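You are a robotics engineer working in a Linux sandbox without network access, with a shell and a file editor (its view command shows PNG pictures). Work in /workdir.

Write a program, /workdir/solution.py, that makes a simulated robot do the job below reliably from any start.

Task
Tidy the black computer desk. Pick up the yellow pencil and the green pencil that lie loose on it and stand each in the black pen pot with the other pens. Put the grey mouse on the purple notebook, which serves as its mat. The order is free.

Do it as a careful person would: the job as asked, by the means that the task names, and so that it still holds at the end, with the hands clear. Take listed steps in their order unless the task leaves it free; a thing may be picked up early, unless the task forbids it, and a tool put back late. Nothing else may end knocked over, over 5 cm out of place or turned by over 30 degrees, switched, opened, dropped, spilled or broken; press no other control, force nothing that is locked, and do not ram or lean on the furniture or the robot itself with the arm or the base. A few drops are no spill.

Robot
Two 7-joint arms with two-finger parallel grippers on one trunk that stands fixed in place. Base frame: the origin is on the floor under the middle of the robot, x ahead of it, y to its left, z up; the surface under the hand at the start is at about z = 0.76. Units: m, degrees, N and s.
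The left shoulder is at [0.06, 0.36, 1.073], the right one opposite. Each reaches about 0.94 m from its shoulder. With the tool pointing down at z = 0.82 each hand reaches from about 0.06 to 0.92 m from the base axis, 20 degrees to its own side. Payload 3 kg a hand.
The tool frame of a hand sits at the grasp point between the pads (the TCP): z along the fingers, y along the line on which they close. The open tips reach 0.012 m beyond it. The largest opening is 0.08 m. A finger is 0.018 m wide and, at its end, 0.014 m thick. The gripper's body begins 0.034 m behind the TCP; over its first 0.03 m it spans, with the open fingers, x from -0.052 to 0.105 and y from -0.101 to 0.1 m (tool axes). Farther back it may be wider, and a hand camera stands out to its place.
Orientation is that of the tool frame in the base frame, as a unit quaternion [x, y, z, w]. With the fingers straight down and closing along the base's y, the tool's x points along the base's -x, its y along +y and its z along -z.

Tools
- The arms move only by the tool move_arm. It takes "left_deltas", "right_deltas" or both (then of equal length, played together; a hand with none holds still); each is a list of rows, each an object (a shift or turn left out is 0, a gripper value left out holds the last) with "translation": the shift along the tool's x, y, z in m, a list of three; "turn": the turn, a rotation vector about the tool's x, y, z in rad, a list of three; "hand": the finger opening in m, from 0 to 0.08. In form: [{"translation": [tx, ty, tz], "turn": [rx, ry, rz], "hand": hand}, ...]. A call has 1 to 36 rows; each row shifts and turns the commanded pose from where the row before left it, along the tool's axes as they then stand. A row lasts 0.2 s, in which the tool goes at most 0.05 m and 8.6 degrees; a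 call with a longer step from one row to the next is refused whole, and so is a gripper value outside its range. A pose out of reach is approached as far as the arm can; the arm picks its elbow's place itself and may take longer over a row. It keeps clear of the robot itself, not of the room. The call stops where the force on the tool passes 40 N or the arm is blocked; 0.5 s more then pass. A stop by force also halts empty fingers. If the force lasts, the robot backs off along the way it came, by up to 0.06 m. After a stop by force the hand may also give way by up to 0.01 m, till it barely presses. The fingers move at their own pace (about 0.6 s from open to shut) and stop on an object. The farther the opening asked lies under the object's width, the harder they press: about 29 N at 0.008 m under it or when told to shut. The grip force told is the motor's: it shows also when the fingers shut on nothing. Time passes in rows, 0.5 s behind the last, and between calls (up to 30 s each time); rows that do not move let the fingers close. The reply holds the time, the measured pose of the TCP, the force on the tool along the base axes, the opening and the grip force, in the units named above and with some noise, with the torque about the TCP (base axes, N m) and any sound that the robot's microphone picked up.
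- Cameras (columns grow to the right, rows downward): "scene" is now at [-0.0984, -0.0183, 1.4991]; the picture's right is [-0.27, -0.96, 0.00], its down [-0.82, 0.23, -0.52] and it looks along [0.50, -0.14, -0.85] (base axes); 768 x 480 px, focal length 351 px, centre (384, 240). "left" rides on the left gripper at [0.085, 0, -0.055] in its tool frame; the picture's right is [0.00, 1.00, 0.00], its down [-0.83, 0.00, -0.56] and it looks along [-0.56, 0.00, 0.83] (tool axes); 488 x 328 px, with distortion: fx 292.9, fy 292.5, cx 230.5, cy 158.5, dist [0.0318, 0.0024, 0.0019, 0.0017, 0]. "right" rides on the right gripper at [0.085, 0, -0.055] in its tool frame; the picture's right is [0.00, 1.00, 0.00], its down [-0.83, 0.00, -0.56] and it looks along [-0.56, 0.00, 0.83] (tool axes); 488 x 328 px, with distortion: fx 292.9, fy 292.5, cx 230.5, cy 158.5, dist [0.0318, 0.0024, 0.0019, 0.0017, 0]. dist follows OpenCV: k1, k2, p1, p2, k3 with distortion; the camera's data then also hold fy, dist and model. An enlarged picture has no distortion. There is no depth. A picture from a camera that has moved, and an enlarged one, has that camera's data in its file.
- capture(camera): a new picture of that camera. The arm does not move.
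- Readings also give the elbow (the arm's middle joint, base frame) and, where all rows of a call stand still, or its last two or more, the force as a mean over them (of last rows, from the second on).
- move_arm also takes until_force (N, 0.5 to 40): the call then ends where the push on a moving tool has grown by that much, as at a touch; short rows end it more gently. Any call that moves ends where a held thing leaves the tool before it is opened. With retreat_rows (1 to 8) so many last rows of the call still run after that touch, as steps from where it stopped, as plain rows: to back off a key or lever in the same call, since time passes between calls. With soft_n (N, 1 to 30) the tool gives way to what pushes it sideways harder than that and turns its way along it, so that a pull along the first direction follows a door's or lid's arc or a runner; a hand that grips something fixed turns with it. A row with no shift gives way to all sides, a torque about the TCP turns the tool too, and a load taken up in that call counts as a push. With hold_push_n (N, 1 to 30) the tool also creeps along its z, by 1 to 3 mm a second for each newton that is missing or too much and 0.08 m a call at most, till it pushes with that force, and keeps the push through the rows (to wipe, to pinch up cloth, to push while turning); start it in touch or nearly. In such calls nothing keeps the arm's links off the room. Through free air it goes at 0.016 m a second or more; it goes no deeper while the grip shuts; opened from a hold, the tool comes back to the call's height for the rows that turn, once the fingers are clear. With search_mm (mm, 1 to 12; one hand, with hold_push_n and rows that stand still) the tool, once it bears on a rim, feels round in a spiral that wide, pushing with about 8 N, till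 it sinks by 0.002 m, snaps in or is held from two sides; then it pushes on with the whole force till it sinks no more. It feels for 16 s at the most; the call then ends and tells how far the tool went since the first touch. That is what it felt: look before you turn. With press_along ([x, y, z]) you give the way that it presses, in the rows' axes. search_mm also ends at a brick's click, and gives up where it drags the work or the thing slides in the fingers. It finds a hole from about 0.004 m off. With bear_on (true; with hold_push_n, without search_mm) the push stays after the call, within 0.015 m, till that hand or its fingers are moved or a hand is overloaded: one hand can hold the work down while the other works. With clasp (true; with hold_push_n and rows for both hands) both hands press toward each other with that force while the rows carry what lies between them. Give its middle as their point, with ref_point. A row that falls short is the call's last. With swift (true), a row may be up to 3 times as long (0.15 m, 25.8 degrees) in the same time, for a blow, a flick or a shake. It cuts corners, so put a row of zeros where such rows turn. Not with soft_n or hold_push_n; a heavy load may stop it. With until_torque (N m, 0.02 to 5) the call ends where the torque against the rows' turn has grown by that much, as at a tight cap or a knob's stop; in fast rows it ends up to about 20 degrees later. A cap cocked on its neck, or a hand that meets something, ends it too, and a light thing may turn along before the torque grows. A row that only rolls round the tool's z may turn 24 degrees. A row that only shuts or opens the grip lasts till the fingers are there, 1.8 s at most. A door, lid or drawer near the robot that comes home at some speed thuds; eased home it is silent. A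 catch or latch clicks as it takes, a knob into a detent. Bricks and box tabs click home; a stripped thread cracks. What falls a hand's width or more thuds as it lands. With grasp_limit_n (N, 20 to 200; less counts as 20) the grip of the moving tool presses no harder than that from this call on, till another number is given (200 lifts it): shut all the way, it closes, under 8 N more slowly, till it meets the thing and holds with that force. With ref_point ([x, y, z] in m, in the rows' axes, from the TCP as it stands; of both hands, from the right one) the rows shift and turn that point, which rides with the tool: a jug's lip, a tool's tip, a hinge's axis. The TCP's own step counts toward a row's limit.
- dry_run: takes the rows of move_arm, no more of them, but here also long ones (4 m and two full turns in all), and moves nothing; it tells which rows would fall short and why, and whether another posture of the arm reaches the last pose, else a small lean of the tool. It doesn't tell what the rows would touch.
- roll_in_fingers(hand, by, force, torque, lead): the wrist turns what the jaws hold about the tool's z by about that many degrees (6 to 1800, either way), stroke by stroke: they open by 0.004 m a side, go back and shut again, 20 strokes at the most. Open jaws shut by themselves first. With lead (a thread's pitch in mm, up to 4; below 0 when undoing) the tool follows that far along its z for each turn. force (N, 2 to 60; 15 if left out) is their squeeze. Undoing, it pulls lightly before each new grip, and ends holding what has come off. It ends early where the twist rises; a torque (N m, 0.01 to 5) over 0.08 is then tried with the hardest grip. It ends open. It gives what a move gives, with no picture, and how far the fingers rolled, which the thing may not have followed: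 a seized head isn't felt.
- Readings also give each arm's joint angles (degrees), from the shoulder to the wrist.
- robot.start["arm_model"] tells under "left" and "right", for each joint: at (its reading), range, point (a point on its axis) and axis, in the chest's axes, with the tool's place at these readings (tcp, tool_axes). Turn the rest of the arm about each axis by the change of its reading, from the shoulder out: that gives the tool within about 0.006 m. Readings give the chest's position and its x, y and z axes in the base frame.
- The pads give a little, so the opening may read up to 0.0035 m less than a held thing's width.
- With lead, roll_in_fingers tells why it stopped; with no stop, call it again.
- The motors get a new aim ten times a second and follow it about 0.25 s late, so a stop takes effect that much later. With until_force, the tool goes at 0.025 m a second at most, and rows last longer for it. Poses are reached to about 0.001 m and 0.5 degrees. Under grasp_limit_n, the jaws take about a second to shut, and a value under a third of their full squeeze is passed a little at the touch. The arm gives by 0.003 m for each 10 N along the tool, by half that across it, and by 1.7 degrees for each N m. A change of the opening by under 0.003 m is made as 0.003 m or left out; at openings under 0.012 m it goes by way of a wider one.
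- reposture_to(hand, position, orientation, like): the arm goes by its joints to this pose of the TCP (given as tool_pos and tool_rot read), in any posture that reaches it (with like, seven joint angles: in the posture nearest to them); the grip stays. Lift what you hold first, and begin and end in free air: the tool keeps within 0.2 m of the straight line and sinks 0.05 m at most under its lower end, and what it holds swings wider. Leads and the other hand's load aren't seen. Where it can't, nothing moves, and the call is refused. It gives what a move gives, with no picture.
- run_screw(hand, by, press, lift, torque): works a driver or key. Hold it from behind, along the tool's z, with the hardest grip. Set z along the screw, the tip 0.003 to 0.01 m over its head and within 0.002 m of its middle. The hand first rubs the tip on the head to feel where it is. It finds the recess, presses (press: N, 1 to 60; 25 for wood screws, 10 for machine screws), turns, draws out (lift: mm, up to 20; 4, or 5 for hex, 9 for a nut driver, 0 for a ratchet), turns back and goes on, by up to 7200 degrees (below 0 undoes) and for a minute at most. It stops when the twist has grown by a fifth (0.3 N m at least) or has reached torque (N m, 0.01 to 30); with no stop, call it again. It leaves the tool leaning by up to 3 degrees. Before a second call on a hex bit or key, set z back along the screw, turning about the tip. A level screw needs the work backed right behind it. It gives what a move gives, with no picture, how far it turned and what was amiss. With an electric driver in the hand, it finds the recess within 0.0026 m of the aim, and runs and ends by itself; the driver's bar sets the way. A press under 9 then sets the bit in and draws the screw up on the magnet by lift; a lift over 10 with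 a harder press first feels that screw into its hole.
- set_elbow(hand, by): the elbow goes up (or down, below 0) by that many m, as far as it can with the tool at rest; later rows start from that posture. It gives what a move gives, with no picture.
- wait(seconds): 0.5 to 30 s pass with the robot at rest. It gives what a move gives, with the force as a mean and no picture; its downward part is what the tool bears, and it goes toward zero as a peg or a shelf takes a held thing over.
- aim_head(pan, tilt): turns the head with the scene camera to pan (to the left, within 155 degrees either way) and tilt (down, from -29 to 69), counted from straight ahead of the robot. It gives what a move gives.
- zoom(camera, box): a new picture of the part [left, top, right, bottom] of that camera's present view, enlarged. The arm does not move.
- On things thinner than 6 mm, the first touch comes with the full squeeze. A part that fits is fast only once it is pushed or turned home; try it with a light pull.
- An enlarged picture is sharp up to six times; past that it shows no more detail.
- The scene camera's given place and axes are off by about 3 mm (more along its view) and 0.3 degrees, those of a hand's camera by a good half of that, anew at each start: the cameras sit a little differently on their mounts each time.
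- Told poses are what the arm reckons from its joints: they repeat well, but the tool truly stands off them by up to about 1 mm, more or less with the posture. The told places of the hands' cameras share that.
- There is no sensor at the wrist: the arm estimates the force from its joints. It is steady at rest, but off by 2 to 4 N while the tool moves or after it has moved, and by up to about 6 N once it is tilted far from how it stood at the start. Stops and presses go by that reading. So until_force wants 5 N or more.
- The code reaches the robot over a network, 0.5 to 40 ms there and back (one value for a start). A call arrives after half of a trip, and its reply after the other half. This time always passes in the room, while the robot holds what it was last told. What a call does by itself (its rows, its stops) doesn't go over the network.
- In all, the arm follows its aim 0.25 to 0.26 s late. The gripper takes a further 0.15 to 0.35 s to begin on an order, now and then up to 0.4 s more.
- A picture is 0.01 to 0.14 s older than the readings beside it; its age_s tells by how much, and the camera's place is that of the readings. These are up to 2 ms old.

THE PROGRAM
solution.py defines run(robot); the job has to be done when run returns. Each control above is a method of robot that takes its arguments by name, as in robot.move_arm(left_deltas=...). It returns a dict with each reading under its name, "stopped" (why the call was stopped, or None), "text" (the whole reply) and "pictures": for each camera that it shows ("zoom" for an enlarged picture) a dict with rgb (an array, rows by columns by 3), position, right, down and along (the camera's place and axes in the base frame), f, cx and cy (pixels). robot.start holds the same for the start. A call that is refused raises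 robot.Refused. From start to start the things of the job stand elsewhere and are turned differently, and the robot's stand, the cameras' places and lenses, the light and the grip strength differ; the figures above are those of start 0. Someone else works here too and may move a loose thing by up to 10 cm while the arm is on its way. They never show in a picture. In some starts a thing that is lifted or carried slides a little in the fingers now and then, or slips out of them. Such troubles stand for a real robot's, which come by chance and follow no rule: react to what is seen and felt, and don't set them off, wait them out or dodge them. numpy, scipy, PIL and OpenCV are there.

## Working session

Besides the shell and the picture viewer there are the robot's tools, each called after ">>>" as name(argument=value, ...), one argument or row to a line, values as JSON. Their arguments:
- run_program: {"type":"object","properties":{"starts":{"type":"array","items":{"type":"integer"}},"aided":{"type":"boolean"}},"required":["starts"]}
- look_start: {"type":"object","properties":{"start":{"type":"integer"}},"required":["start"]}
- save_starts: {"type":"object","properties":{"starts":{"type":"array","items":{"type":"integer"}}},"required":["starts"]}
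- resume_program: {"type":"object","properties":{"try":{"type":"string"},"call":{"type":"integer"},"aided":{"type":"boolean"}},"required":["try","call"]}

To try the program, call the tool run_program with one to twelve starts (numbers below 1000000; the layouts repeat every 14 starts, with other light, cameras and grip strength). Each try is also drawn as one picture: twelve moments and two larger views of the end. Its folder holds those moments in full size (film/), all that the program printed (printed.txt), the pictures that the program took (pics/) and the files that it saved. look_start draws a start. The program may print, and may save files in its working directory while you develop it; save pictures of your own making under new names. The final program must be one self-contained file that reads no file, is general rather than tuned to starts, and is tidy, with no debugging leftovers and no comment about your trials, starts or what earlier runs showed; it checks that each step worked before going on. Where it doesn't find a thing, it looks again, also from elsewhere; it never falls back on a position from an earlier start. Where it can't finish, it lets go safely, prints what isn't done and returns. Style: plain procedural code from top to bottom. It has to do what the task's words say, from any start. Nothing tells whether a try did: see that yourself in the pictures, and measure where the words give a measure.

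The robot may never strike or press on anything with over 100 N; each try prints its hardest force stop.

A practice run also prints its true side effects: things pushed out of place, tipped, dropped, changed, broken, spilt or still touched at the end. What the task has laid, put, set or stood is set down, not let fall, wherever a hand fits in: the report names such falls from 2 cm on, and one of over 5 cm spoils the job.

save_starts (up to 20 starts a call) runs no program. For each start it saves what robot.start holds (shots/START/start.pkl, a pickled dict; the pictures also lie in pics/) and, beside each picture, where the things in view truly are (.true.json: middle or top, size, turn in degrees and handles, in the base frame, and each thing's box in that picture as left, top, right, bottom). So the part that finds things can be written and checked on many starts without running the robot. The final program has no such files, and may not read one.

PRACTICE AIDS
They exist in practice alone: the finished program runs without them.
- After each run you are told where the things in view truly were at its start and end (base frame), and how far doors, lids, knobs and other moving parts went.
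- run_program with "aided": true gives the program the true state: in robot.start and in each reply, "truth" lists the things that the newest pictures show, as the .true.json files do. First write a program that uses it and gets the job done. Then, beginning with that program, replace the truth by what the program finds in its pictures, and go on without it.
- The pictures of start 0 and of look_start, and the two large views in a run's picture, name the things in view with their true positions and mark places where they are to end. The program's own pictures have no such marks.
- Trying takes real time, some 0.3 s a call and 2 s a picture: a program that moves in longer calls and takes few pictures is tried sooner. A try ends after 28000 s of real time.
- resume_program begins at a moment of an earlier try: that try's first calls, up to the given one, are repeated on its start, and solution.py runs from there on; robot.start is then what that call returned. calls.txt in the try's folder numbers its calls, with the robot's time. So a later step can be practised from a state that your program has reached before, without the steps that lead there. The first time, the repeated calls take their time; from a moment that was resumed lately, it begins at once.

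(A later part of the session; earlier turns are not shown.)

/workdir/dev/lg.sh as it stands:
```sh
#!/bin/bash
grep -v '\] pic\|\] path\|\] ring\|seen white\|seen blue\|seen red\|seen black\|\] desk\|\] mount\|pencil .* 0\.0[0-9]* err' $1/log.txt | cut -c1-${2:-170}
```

```bash
cd /workdir; dev/lg.sh runs/013_start1 150; echo ------; dev/lg.sh runs/013_start2 150
```

```text
[9] seen keyboard [ 0.44  -0.032  0.76 ] 0.75 
[9] notebook fit 0.69 None
[9] seen notebook [0.699 0.191 0.76 ] 0.69 err [ 0 -3] yaw -1 tilt 0
[9] seen mouse [ 0.562 -0.411  0.76 ] 1.09 err [ 7 -1] yaw 2 tilt 0
[9] seen pot [ 0.566 -0.094  0.76 ] 0 err [6 0] yaw -180 tilt 0
[9] seen yellow pencil [ 0.327 -0.082  0.765] 0 err [2 2 1] yaw -0 tilt 0
[9] seen green pencil None
[9] seen green pencil [0.371 0.267 0.764] 0 err [6 4 0] yaw 0 tilt 9
[9] === try yellow pencil
[9] arms yellow pencil [(np.float64(2.096347270405837), 'left'), (np.float64(1.082760699963802), 'right')]
[28] seen pot [ 0.563 -0.095  0.76 ] 0 err [ 3 -1] yaw -180 tilt 0
[33] seen yellow pencil None
[34] seen yellow pencil None
[36] seen yellow pencil [ 0.328 -0.085  0.764] 0 err [ 3 -1  0] yaw -0 tilt 0
[36] lies 0.137 0.0442
[45] seen yellow pencil None
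[48] seen yellow pencil [ 0.352 -0.154  0.764] 0 err [2 0 0] yaw -0 tilt 0
[48] lies 0.137 0.0194
[48] === try yellow pencil
[51] arms yellow pencil []
[55] seen yellow pencil [ 0.352 -0.153  0.764] 0 err [2 1 0] yaw -1 tilt 0
[55] lies 0.1375 0.0187
[55] === try yellow pencil
[57] arms yellow pencil []
[62] seen yellow pencil [ 0.352 -0.153  0.764] 0 err [2 1 0] yaw -1 tilt 0
[62] lies 0.138 0.0195
[62] === try yellow pencil
[64] arms yellow pencil []
[67] seen yellow pencil [ 0.352 -0.153  0.764] 0 err [2 1 0] yaw -1 tilt 0
[67] lies 0.137 0.0192
[67] === try green pencil
[69] arms green pencil [(np.float64(5.520445575134173), 'left'), (np.float64(1.4052609312542836), 'right')]
[75] seen green pencil [0.368 0.263 0.764] 0 err [3 0 0] yaw 0 tilt 9
[75] lies 0.136 0.0708
[79] seen green pencil [0.368 0.263 0.764] 0 err [3 0 0] yaw -0 tilt 9
[79] grasp 0 0.0 0.0
[82] touch 6 None [-0.3  0.5  1.8] [-0.8, -2.2, 3.9]
[84] shut 0.0067 22.1
[85] inhand green pencil true [73.5  0.1 24.2] model [70.5  0.  22.9] w 0.0067 tilt 10 z [0.777, 0.786]
[85] held [[-0.0, 0.0, 0.0], [1.0, -0.0, -4.0]]
[100] insert {'line': 0.0105, 'close': 0.0101, 'gap': 0.0377} lean 3.5 cost 1.15 1.09
[100] inhand green pencil true [74.8  0.9 28.3] model [70.5  0.  22.9] w 0.0067 tilt 94 z [0.95, 1.123]
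[100] held [[8.0, -0.0, 1.0], [7.0, 0.0, 8.0]]
[106] insert {'line': 0.0105, 'close': 0.0162, 'gap': 0.0383} lean 3.5 cost 1.02 1.02
[106] inhand green pencil true [74.   0.8 27.8] model [78.2  0.  27.3] w 0.0067 tilt 92 z [0.959, 1.131]
[106] held None
[106] pot check 1.0 1.0 [5. 0. 0.] clear 1.0
[114] lowered None [1.9, -4.0, -1.4]
[117] touch 6 None [-0.1 -0.3 -0.7] [3.2, -2.9, -1.2]
[117] inhand green pencil true [75.   1.4 29. ] model [78.2  0.  27.3] w 0.0067 tilt 92 z [0.765, 0.937]
[117] pot check 1.02 1.02 [7. 0. 0.] clear 1.0
[143] seen green pencil [ 0.546 -0.123  0.85 ] 0.31 err [ 2 -2  1] yaw 179 tilt 97
[143] seen pot [ 0.562 -0.094  0.76 ] 0 err [2 0] yaw -180 tilt 0
[143] === try mouse
[150] arms mouse right right
[162] notebook fit 0.83 None
[162] seen notebook [0.703 0.19  0.76 ] 0.83 err [ 4 -4] yaw -1 tilt 0
[173] seen mouse [ 0.556 -0.411  0.76 ] 1.1 err [ 1 -1] yaw -0 tilt 0
[182] seen mouse [ 0.559 -0.409  0.76 ] 1.0 err [4 1] yaw 0 tilt 0
[186] down None
[188] shut 0.063 22.2
[203] notebook fit 0.3 0.19
[203] inhand mouse true [16.6 -0.1 -2.4] model [ 3.4  0.3 -3.6] w 0.063 tilt 0 z [0.803, 0.841]
[203] seen notebook [0.703 0.19  0.76 ] 0.83 err [ 4 -4] yaw -1 tilt 0
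[207] touch 6 None [0.  0.3 3. ] [-0.3, -0.6, 4.8]
[225] seen mouse [0.648 0.174 0.773] 1.18 err [3 1] yaw -1 tilt 0
[225] notebook fit 0.66 None
[225] seen notebook [0.702 0.19  0.76 ] 0.66 err [ 3 -4] yaw -1 tilt 0
------
[8] seen keyboard [ 0.384 -0.082  0.76 ] 0.84 
[8] notebook fit 0.68 None
[8] seen notebook [0.611 0.218 0.76 ] 0.68 err [ -7 -10] yaw 180 tilt 0
[8] seen mouse [ 0.367 -0.392  0.76 ] 1.0 err [ 0 -4] yaw -2 tilt 0
[8] seen pot [ 0.525 -0.048  0.76 ] 0 err [-4 -5] yaw 17 tilt 0
[8] seen yellow pencil [ 0.274 -0.13   0.765] 0 err [-1 -3  1] yaw -1 tilt 0
[8] seen green pencil None
[8] seen green pencil [0.352 0.267 0.765] 0 err [ 2 -6  1] yaw -0 tilt 0
[8] === try yellow pencil
[8] arms yellow pencil [(np.float64(2.2321069215822775), 'left'), (np.float64(1.6026537666512866), 'right')]
[37] seen pot [ 0.531 -0.043  0.76 ] 0 err [2 0] yaw 17 tilt 0
[41] seen yellow pencil [ 0.276 -0.128  0.764] 0 err [ 1 -1  0] yaw -0 tilt 0
[41] lies 0.137 0.0396
[45] seen yellow pencil [ 0.275 -0.128  0.764] 0 err [ 0 -1  0] yaw -0 tilt 0
[45] grasp 0 0.54 0.54
[48] touch 6 stopped in row 10 (right hand): the forc [-0.1  0.2  1.6] [0.0, 0.1, 0.4]
[50] shut 0.0067 25.4
[52] inhand yellow pencil true [70.1 -0.2 23.2] model [71.   0.  22.7] w 0.0067 tilt 0 z [0.78, 0.787]
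[52] held [[-0.0, -0.0, -0.0], [-0.0, 0.0, 2.0]]
[63] insert {'line': 0.0075, 'close': 0.0137, 'gap': 0.0358} lean 4.3 cost 2.23 1.62
[63] inhand yellow pencil true [70.4  0.1 23.9] model [71.   0.  22.7] w 0.0067 tilt 92 z [0.954, 1.127]
[63] held [[-0.0, -0.0, -0.0], [-1.0, 1.0, 3.0]]
[63] pot check 1.07 1.07 [-2. -5.  0.] clear 0.75
[72] lowered None [0.1, -0.6, -0.5]
[74] touch 6 None [-0.7 -0.2  0.7] [0.6, 0.5, 0.4]
[74] inhand yellow pencil true [71.2 -0.5 23.1] model [71.   0.  22.7] w 0.0067 tilt 92 z [0.764, 0.936]
[74] pot check 0.58 0.58 [-78.  -5.   0.] clear 0.42
[112] seen yellow pencil [ 0.518 -0.056  0.839] 0.41 err [0 0 4] yaw 179 tilt 125
[112] seen pot [ 0.53  -0.043  0.76 ] 0 err [1 0] yaw 17 tilt 0
[112] === try green pencil
[124] arms green pencil [(np.float64(10.329393483266884), 'left'), (np.float64(10.751896685185715), 'right')]
[142] seen yellow pencil [ 0.517 -0.054  0.836] 0.26 err [-1  2  1] yaw 179 tilt 125
[142] seen pot [ 0.53  -0.043  0.76 ] 0 err [1 0] yaw 17 tilt 0
[147] seen green pencil [0.351 0.273 0.764] 0 err [1 0 0] yaw 1 tilt 0
[147] lies 0.1355 0.0562
[151] seen green pencil [0.35  0.274 0.764] 0 err [0 1 0] yaw 0 tilt 0
[151] grasp 2 1.4 0.0
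[154] touch 6 None [-0.1  0.1  1.1] [0.2, 1.7, 2.4]
[156] shut 0.0067 25.9
[158] inhand green pencil true [67.4  0.7 35.7] model [67.9  0.  35.9] w 0.0067 tilt 0 z [0.779, 0.786]
[158] held [[-0.0, -0.0, -0.0], [-1.0, 2.0, 1.0]]
[171] follow off [  30.  -12.   -1.  137.   98.   32. -109.] [  29.5  -12.    -0.5  136.9   97.8   33.  -108.6] stopped (left hand): the held thing le
[208] seen yellow pencil [ 0.518 -0.054  0.836] 0.27 err [0 2 1] yaw 178 tilt 125
[208] seen pot [ 0.529 -0.042  0.76 ] 0 err [0 1] yaw 17 tilt 0
[208] === try green pencil
[219] arms green pencil []
[225] seen green pencil [0.626 0.085 0.764] 0 err [1 2 0] yaw -0 tilt 94
[232] seen green pencil [0.626 0.085 0.764] 0 err [1 2 0] yaw -1 tilt 94
[238] seen green pencil [0.626 0.085 0.764] 0 err [1 2 0] yaw -0 tilt 94
[238] lies 0.135 0.0008
[245] seen green pencil [0.626 0.085 0.764] 0 err [1 2 0] yaw -0 tilt 94
[245] raised [0 0]
[245] === try green pencil
[249] arms green pencil []
[255] seen green pencil [0.626 0.085 0.764] 0 err [1 2 0] yaw -0 tilt 94
[255] lies 0.1355 0.0008
[263] seen green pencil [0.626 0.085 0.764] 0 err [1 2 0] yaw -0 tilt 94
[263] raised [0 0]
[263] === try green pencil
[267] arms green pencil []
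[274] seen green pencil [0.626 0.085 0.764] 0 err [1 2 0] yaw -0 tilt 94
[274] lies 0.135 0.0007
[282] seen green pencil [0.626 0.085 0.764] 0 err [1 2 0] yaw -0 tilt 94
[282] raised [0 0]
[282] === try mouse
[286] arms mouse left left
[291] notebook fit 0.84 None
[291] seen notebook [0.617 0.227 0.76 ] 0.84 err [-1 -1] yaw 180 tilt 0
[301] seen mouse [ 0.368 -0.387  0.76 ] 1.15 err [1 1] yaw -1 tilt 0
[308] seen mouse [ 0.368 -0.389  0.76 ] 0.78 err [ 1 -1] yaw 1 tilt 0
[312] down None
[313] shut 0.0626 26.0
[325] notebook fit 0.51 0.41
[325] inhand mouse true [12.6 -0.4  0.9] model [ 2.6 -0.7 -1.6] w 0.0621 tilt 5 z [0.797, 0.842]
[325] seen notebook [0.617 0.227 0.76 ] 0.84 err [-1 -1] yaw 180 tilt 0
[329] touch 6 stopped in row 11 (left hand): the force [ 0.1 -0.6  4.5] [1.0, 1.7, 0.7]
[336] seen mouse [0.617 0.228 0.773] 1.15 err [2 2] yaw 2 tilt 0
[336] notebook fit 0.67 None
[336] seen notebook [0.617 0.226 0.76 ] 0.67 err [-1 -2] yaw 180 tilt 0
```

```bash
cd /workdir; dev/lg.sh runs/013_start6 150 | grep -v 'notebook fit\|lies' | sed -n 7,140p
```

```text
[8] seen green pencil [0.509 0.212 0.764] 0 err [ 0 -2  0] yaw 0 tilt 0
[8] === try yellow pencil
[8] arms yellow pencil [(np.float64(2.00813679952362), 'left'), (np.float64(1.1307890311734476), 'right')]
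[29] seen pot [ 0.56  -0.227  0.76 ] 0 err [1 1] yaw -76 tilt 0
[37] seen yellow pencil [ 0.325 -0.13   0.764] 0 err [0 2 0] yaw 0 tilt 0
[40] seen yellow pencil [ 0.324 -0.131  0.764] 0 err [-1  1  0] yaw 0 tilt 0
[40] grasp 0 0.0 0.0
[43] touch 6 None [0.  0.3 1.5] [0.1, -0.6, 1.5]
[45] shut 0.0066 36.8
[46] inhand yellow pencil true [72.5 -0.2 22.6] model [71.1  0.  22.7] w 0.0066 tilt 0 z [0.779, 0.787]
[46] held [[0.0, 0.0, -0.0], [-0.0, -1.0, 2.0]]
[51] follow off [ 31.   9.   7. 130.  20.  45. -46.] [ 35.2   9.8   7.  136.6   8.7  40.5 -40.4] stopped (right hand): the held thing left the tool; t
[74] seen pot [ 0.559 -0.227  0.76 ] 0 err [0 1] yaw -76 tilt 0
[74] === try yellow pencil
[80] arms yellow pencil [(np.float64(4.6084526951196825), 'left'), (np.float64(4.103657581959328), 'right')]
[85] seen yellow pencil [ 0.318 -0.048  0.764] 0 err [1 0 0] yaw 1 tilt 126
[87] seen yellow pencil None
[88] seen yellow pencil [ 0.318 -0.047  0.764] 0 err [1 1 0] yaw 0 tilt 126
[94] seen yellow pencil [ 0.317 -0.047  0.764] 0 err [0 1 0] yaw 0 tilt 126
[94] grasp 16 1.0 1.0
[98] touch 6 None [-0.7 -0.2  1.2] [0.2, -0.2, 4.3]
[99] shut 0.0063 36.9
[101] inhand yellow pencil true [64.8 -0.2 21.9] model [66.1  0.  21.3] w 0.0063 tilt 127 z [0.777, 0.788]
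[101] held [[1.0, -0.0, -0.0], [1.0, 0.0, 2.0]]
[116] insert {'line': 0.0099, 'close': 0.0041, 'gap': 0.0364} lean 2.9 cost 3.06 1.39
[116] inhand yellow pencil true [64.3 -0.2 21.5] model [66.1  0.  21.3] w 0.0063 tilt 92 z [0.956, 1.129]
[116] held [[1.0, 0.0, 0.0], [1.0, -0.0, 0.0]]
[116] pot check 0.97 0.97 [-2. -3.  0.] clear 1.0
[124] lowered None [-1.3, -1.7, 1.3]
[127] touch 6 None [-0.5 -0.   0.3] [-0.1, -0.3, 0.6]
[127] inhand yellow pencil true [64.6 -0.1 21.9] model [66.1  0.  21.3] w 0.0063 tilt 92 z [0.765, 0.937]
[127] pot check 0.6 0.73 [-73.  17.   0.] clear 0.42
[165] seen yellow pencil [ 0.535 -0.205  0.851] 0.48 err [0 2 1] yaw -3 tilt 95
[165] seen pot [ 0.56  -0.227  0.76 ] 0 err [1 1] yaw -76 tilt 0
[165] === try green pencil
[171] arms green pencil [(np.float64(8.903137790410483), 'left'), (np.float64(12.627211903367709), 'right')]
[211] seen yellow pencil [ 0.535 -0.206  0.851] 0.45 err [0 1 1] yaw -8 tilt 95
[211] seen pot [ 0.559 -0.229  0.76 ] 0 err [ 0 -1] yaw -76 tilt 0
[218] seen green pencil [0.51  0.212 0.764] 0 err [ 1 -2  0] yaw 0 tilt 0
[225] seen green pencil [0.51  0.214 0.764] 0 err [1 0 0] yaw -0 tilt 0
[225] grasp 0 0.0 0.0
[228] touch 6 stopped in row 9 (left hand): the force  [1.  0.  1.2] [-0.6, 0.0, 1.6]
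[230] shut 0.0066 36.4
[231] inhand green pencil true [72.6  0.3 23.4] model [71.5  0.  22.8] w 0.0066 tilt 0 z [0.78, 0.787]
[231] held [[-1.0, -0.0, -0.0], [-1.0, 1.0, -1.0]]
[234] follow off [ 13.  21.   1. 133.  26.  30.  24.] [ 12.8  20.6   1.2 133.6  25.3  30.   24.4] stopped (left hand): the held thing left the tool; t
[259] seen yellow pencil [ 0.535 -0.206  0.851] 0.32 err [0 1 1] yaw -8 tilt 95
[259] seen pot [ 0.559 -0.23   0.76 ] 0 err [ 0 -2] yaw -76 tilt 0
[259] === try green pencil
[264] arms green pencil [(np.float64(6.345163528075659), 'left'), (np.float64(12.138808353982654), 'right')]
[270] seen green pencil [0.484 0.196 0.764] 0 err [2 0 0] yaw 0 tilt 18
[273] seen green pencil [0.479 0.193 0.764] 0 err [-3 -3  0] yaw 1 tilt 18
[273] grasp 0 0.0 0.0
[276] touch 6 None [-0.1 -0.5  1.1] [-1.0, 0.2, 5.7]
[278] shut 0.0066 37.1
[279] inhand green pencil true [67.1  0.3 21.4] model [70.6  0.  22. ] w 0.0066 tilt 18 z [0.777, 0.787]
[279] held [[-5.0, -0.0, -1.0], [-5.0, 1.0, -1.0]]
[296] insert {'line': 0.0046, 'close': 0.0041, 'gap': 0.0372} lean 3.7 cost 6.05 3.48
[296] inhand green pencil true [61.2 -0.4 39.2] model [70.6  0.  22. ] w 0.0066 tilt 102 z [0.963, 1.132]
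[296] held [[-1.0, 0.0, -6.0], [-19.0, -2.0, 46.0]]
[302] insert {'line': 0.0046, 'close': 0.0035, 'gap': 0.0396} lean 3.7 cost 6.44 3.04
[302] inhand green pencil true [62.  -0.4 38.1] model [60.8 -0.9 42.2] w 0.0066 tilt 85 z [0.956, 1.128]
[302] held [[-0.0, -0.0, 3.0], [10.0, 1.0, -19.0]]
[308] insert {'line': 0.0046, 'close': 0.0038, 'gap': 0.041} lean 3.7 cost 6.27 3.09
[308] inhand green pencil true [62.  -0.1 38.8] model [65.7 -0.6 33.8] w 0.0066 tilt 92 z [0.957, 1.129]
[308] held [[-0.0, -0.0, 0.0], [1.0, 1.0, -2.0]]
[308] pot check 1.12 1.12 [ 2. -3.  0.] clear 1.0
[317] lowered None [1.8, 1.5, 3.1]
[320] touch 6 None [ 0.1 -0.3 -0.1] [0.3, 0.5, 3.7]
[320] inhand green pencil true [70.5  1.6 15.1] model [65.7 -0.6 33.8] w 0.0066 tilt 97 z [0.764, 0.936]
[320] pot check 0.61 0.61 [ 2. -3.  0.] clear 0.33
[345] seen yellow pencil [ 0.538 -0.204  0.85 ] 0.37 err [0 1 1] yaw -9 tilt 101
[345] seen green pencil [ 0.53  -0.212  0.849] 0.19 err [-4  1  2] yaw 179 tilt 105
[345] seen pot [ 0.559 -0.228  0.76 ] 0 err [0 0] yaw -76 tilt 0
[345] === try green pencil
[351] arms green pencil []
[366] seen yellow pencil [ 0.534 -0.204  0.85 ] 0.29 err [-4  1  1] yaw -27 tilt 101
[366] seen green pencil [ 0.531 -0.211  0.851] 0.16 err [-3  2  4] yaw 89 tilt 105
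[366] seen pot [ 0.559 -0.227  0.76 ] 0 err [0 1] yaw -76 tilt 0
[371] seen green pencil None
[373] seen green pencil None
[374] seen green pencil None
[376] seen green pencil None
[378] seen green pencil None
[382] seen green pencil None
[382] === try green pencil
[385] arms green pencil []
[390] seen green pencil None
[391] seen green pencil None
[393] seen green pencil None
[394] seen green pencil None
[396] seen green pencil None
[401] seen green pencil None
[401] === try mouse
[404] arms mouse right right
[416] seen notebook [0.757 0.197 0.76 ] 0.81 err [ 1 -3] yaw -1 tilt 0
[433] seen mouse [ 0.562 -0.433  0.76 ] 1.15 err [ 1 -1] yaw -1 tilt 0
[442] seen mouse [ 0.561 -0.433  0.76 ] 0.92 err [ 0 -1] yaw -3 tilt 0
[446] down None
[448] shut 0.0623 37.0
[452] follow off [ 11.   3. -13. 144. -15.  27.  63.] [  8.1   7.2 -11.7 143.3 -15.9  23.4  65.3] stopped (right hand): the held thing left the tool; 
[452] === try mouse
[456] arms mouse right left
[464] seen mouse [ 0.535 -0.383  0.76 ] 1.14 err [ 1 -1] yaw 2 tilt 14
[468] seen mouse [ 0.536 -0.383  0.76 ] 1.1 err [ 2 -1] yaw 3 tilt 14
[471] down None
[473] shut 0.0623 36.6
[477] follow off [-13.  -3.   8. 136.   8.  55.  38.] [-18.   -0.7  13.  136.2   8.1  51.2  38. ] stopped (right hand): the held thing left the tool; 
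[477] === try mouse
[479] arms mouse right left
[483] seen mouse [ 0.597 -0.423  0.76 ] 0.9 err [ 1 -1] yaw -178 tilt 175
[483] === try mouse
[486] arms mouse right left
[494] seen mouse [ 0.595 -0.422  0.76 ] 0.91 err [-1  0] yaw -179 tilt 175
[503] seen mouse None
[511] seen mouse [ 0.595 -0.422  0.76 ] 0.91 err [-1  0] yaw -179 tilt 175
[520] seen mouse None
[529] seen mouse [ 0.595 -0.422  0.76 ] 0.91 err [-1  0] yaw -178 tilt 175
[537] seen mouse None
[539] === try mouse
[543] arms mouse right left
[551] seen mouse [ 0.595 -0.422  0.76 ] 0.91 err [-1  0] yaw -178 tilt 175
[560] seen mouse None
[568] seen mouse [ 0.595 -0.423  0.76 ] 0.91 err [-1 -1] yaw -178 tilt 175
[580] seen mouse None
[592] seen mouse [ 0.595 -0.422  0.76 ] 0.91 err [-1  0] yaw -178 tilt 175
[600] seen mouse None
[602] === try mouse
[606] arms mouse right left
[614] seen mouse [ 0.595 -0.422  0.76 ] 0.92 err [-1  0] yaw -179 tilt 175
[625] seen mouse None
[637] seen mouse [ 0.595 -0.423  0.76 ] 0.92 err [-1 -1] yaw -178 tilt 175
[649] seen mouse None
[661] seen mouse [ 0.595 -0.422  0.76 ] 0.91 err [-1  0] yaw -178 tilt 175
```

View /workdir/runs/013_start6/film.png

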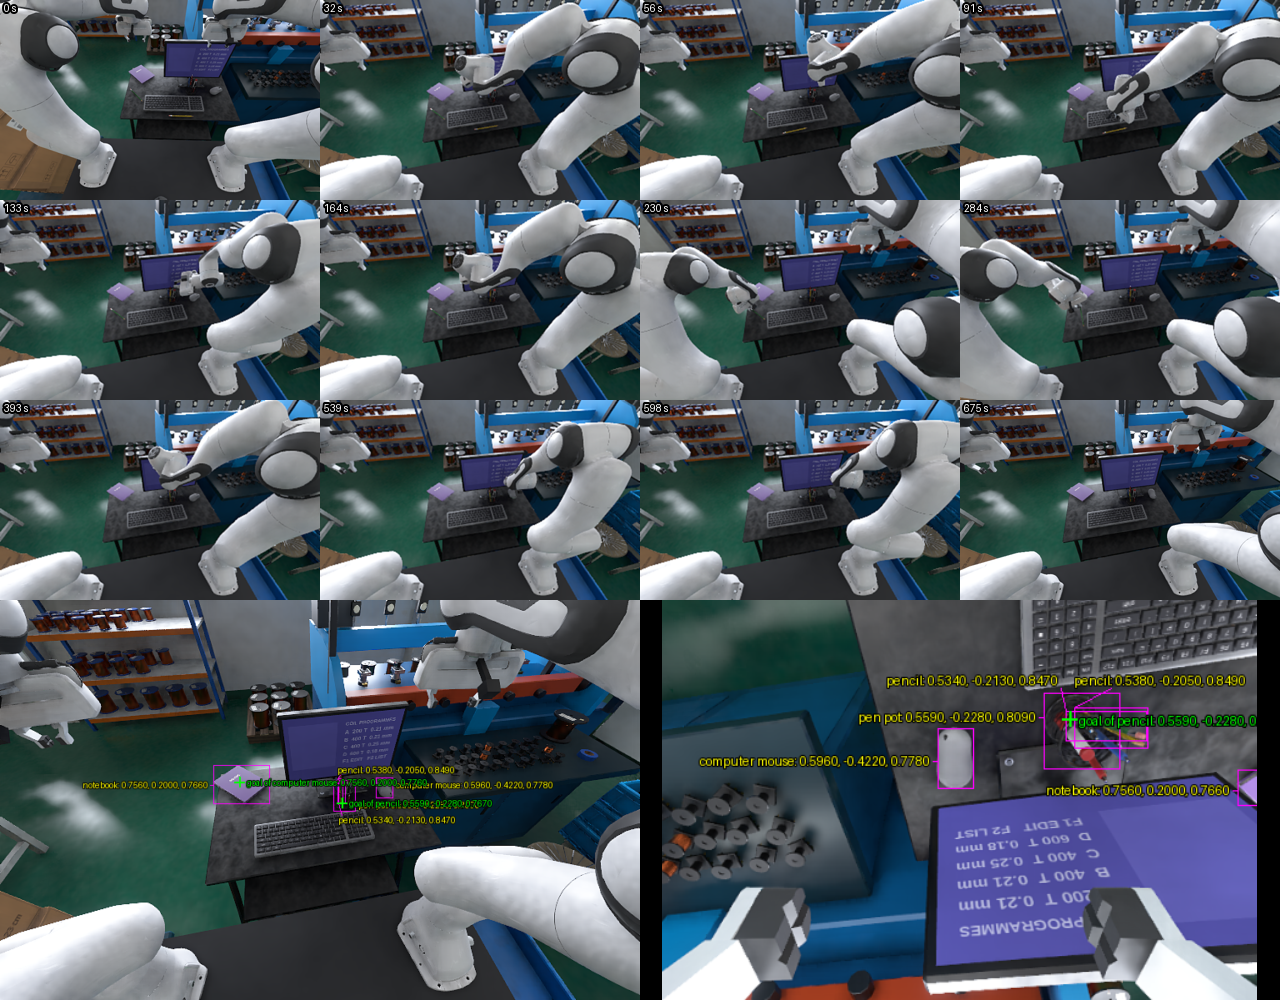

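```bash
cd /workdir; ls; ls dev; wc -l dev/p*.py; cat dev/build.sh; cat dev/lg.sh; cat dev/p0_head.py
```

```text
__pycache__
dev
mont.py
pics
runs
shots
solution.py
start0
tab.py
v
base.py
build.sh
cam.py
dbg.py
dbg_run.py
kin.py
lg.sh
off.py
p0_head.py
p1_kin.py
p2_move.py
p3_see.py
p4_find.py
p4b_pot.py
p5_look.py
p6_survey.py
p6b_carry.py
p7_pencil.py
p8_mouse.py
p9_run.py
pens.py
show.py
sim.py
t1.py
t10.py
t11.py
t12.py
t13.py
t14.py
t2.py
t3.py
t4.py
t5.py
t6.py
t7.py
t8.py
t9.py
tile.py
x_collect.py
x_grip.py
  121 dev/p0_head.py
  282 dev/p1_kin.py
  120 dev/p2_move.py
  123 dev/p3_see.py
  297 dev/p4_find.py
   88 dev/p4b_pot.py
  101 dev/p5_look.py
  140 dev/p6_survey.py
   68 dev/p6b_carry.py
  221 dev/p7_pencil.py
  131 dev/p8_mouse.py
   22 dev/p9_run.py
   10 dev/pens.py
 1724 total
#!/bin/bash
# build.sh [final] : assemble solution.py
cd /workdir/dev
if [ "$1" = final ]; then
  cat p0_head.py p1_kin.py p2_move.py p3_see.py p4_find.py p4b_pot.py p5_look.py p6_survey.py p6b_carry.py p7_pencil.py p8_mouse.py p9_run.py | grep -v '#DBG' > ../solution.py
else
  cat p0_head.py dbg.py p1_kin.py p2_move.py p3_see.py p4_find.py p4b_pot.py p5_look.py p6_survey.py p6b_carry.py p7_pencil.py p8_mouse.py p9_run.py ${1:-dbg_run.py} > ../solution.py
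fi
python3 -m py_compile ../solution.py && wc -l ../solution.py
#!/bin/bash
grep -v '\] pic\|\] path\|\] ring\|seen white\|seen blue\|seen red\|seen black\|\] desk\|\] mount\|pencil .* 0\.0[0-9]* err' $1/log.txt | cut -c1-${2:-170}
"""Tidy the desk: stand two pencils in the pen pot and put the mouse on the notebook."""
import cv2
import numpy as np
from scipy import ndimage, optimize
from scipy.spatial.transform import Rotation

SIDES = ("left", "right")
UP = np.array([0.0, 0.0, 1.0])

# Sizes of the furniture and of the things (m).
DESK_Z = 0.76
DESK_SIZE = np.array([0.56, 0.84])
SCREEN_ON_DESK = np.array([0.083, -0.12])     # from the desk's middle: to its back, to its left
SCREEN_WIDTH, SCREEN_BOTTOM, SCREEN_TOP = 0.442, DESK_Z + 0.065, DESK_Z + 0.344
SIZE = {"keyboard": np.array([0.135, 0.44, 0.026]),
        "notebook": np.array([0.21, 0.155, 0.013]),
        "mouse": np.array([0.112, 0.063, 0.038])}
# The mouse as a stack of rings: share of its length, share of its width, shift to its front, height, fall to its front.
MOUSE_RINGS = ((0.95, 0.75, 0.0, 0.002, 0.03), (1.02, 1.0, 0.0, 0.0155, 0.06),
               (0.82, 0.86, 0.001, 0.028, 0.07), (0.45, 0.4, -0.01, 0.036, 0.05))
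PENCILS = ("yellow pencil", "green pencil")
PENCIL_LENGTH, PENCIL_RADIUS, PENCIL_TOP = 0.175, 0.004, 0.0065
PAINT = np.array([0.024, 0.162])              # where a pencil's paint begins and ends, from the eraser
POT_RADIUS, POT_BORE, POT_FLOOR, POT_RIM = 0.04, 0.036, DESK_Z + 0.004, DESK_Z + 0.098
# What may stand in the pot, by colour: length, radius, the share of the length where the colour begins, the top's colour.
STICKS = {"white": (0.135, 0.01, 0.35, "red"), "blue": (0.141, 0.0055, 0.25, "silver"),
          "red": (0.141, 0.0055, 0.25, "silver"), "black": (0.141, 0.0055, 0.25, "silver"),
          **{name: (PENCIL_LENGTH, PENCIL_RADIUS, 0.2, None) for name in PENCILS}}

# The hand, in tool axes.
CAMERA_AT = np.array([0.085, 0.0, -0.055])
CAMERA_AXES = np.array([[0.0, 1.0, 0.0], [-0.827, 0.0, -0.563], [-0.563, 0.0, 0.827]])
FINGERTIP, FINGER_HALF_WIDTH = 0.012, 0.009
WIDE_OPEN, PENCIL_OPENING = 0.08, 0.018
HAND_BOXES = np.array([[[-0.021, -0.101, -0.065], [0.021, 0.101, -0.034]],
                       [[-0.031, -0.103, -0.100], [0.031, 0.103, -0.065]],
                       [[-0.055, -0.018, -0.085], [-0.031, 0.018, -0.044]],
                       [[0.074, -0.016, -0.086], [0.108, 0.016, -0.053]],
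                       [[0.031, -0.008, -0.108], [0.074, 0.008, -0.074]]])

rng = np.random.default_rng(0)
arms = {}       # each arm's joint model
now = {}        # the robot's latest readings
mounts = {}     # how far each hand's camera sits from its told place, in its own axes
world = {}      # what has been seen, by name


# ---------------------------------------------------------------- geometry

def norm(v):
    return np.linalg.norm(v, axis=-1)


def unit(v):
    v = np.asarray(v, float)
    return v / np.maximum(norm(v), 1e-9)[..., None]


def heading(yaw):
    """Level unit vectors at these angles (rad)."""
    yaw = np.asarray(yaw, float)
    return np.stack([np.cos(yaw), np.sin(yaw), np.zeros_like(yaw)], -1)


def yaw_of(v):
    return np.arctan2(v[..., 1], v[..., 0])


def turn(axis, angle):
    """Rotation matrices about these axes by these angles (rad)."""
    vectors = unit(axis) * np.asarray(angle, float)[..., None]
    return Rotation.from_rotvec(vectors.reshape(-1, 3)).as_matrix().reshape(vectors.shape + (3,))


def swing(a, b):
    """The shortest rotations that take the unit vectors a to b."""
    axis = np.cross(a, b)
    return turn(axis, np.arctan2(norm(axis), np.sum(a * b, -1)))


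def apply(rotation, v):
    return (rotation @ np.asarray(v, float)[..., None])[..., 0]


def grid(*values):
    """Every combination of these values, one to a row."""
    return np.stack(np.meshgrid(*values, indexing="ij"), -1).reshape(-1, len(values))


def into(frame, points):
    """Base-frame points in the axes of a thing that has a place and a yaw."""
    return (points - frame["at"]) @ turn(UP, frame["yaw"])


def out_of(frame, points):
    return frame["at"] + points @ turn(UP, frame["yaw"]).T


def box_distance(points, half):
    """Signed distance of points from a box that is centred on their origin."""
    over = np.abs(points) - half
    outside = np.maximum(over, 0)
    return np.sqrt(np.einsum("...i,...i", outside, outside)) + np.minimum(over.max(-1), 0)


def segment_distance(points, a, b):
    along = np.clip(np.sum((points - a) * (b - a), -1) / np.sum((b - a) ** 2, -1), 0, 1)
    return norm(points - a - along[..., None] * (b - a))


def box_points(low, high, spacing):
    """Points on the faces of a box."""
    points = grid(*[np.linspace(a, b, int(np.ceil((b - a) / spacing)) + 1) for a, b in zip(low, high)])
    return points[np.any(np.isclose(points, low) | np.isclose(points, high), 1)]


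def shortfall(value, wanted):
    """0 where the value is as large as wanted, growing to 1 where it is nil."""
    return np.maximum(1 - value / wanted, 0) ** 2
```

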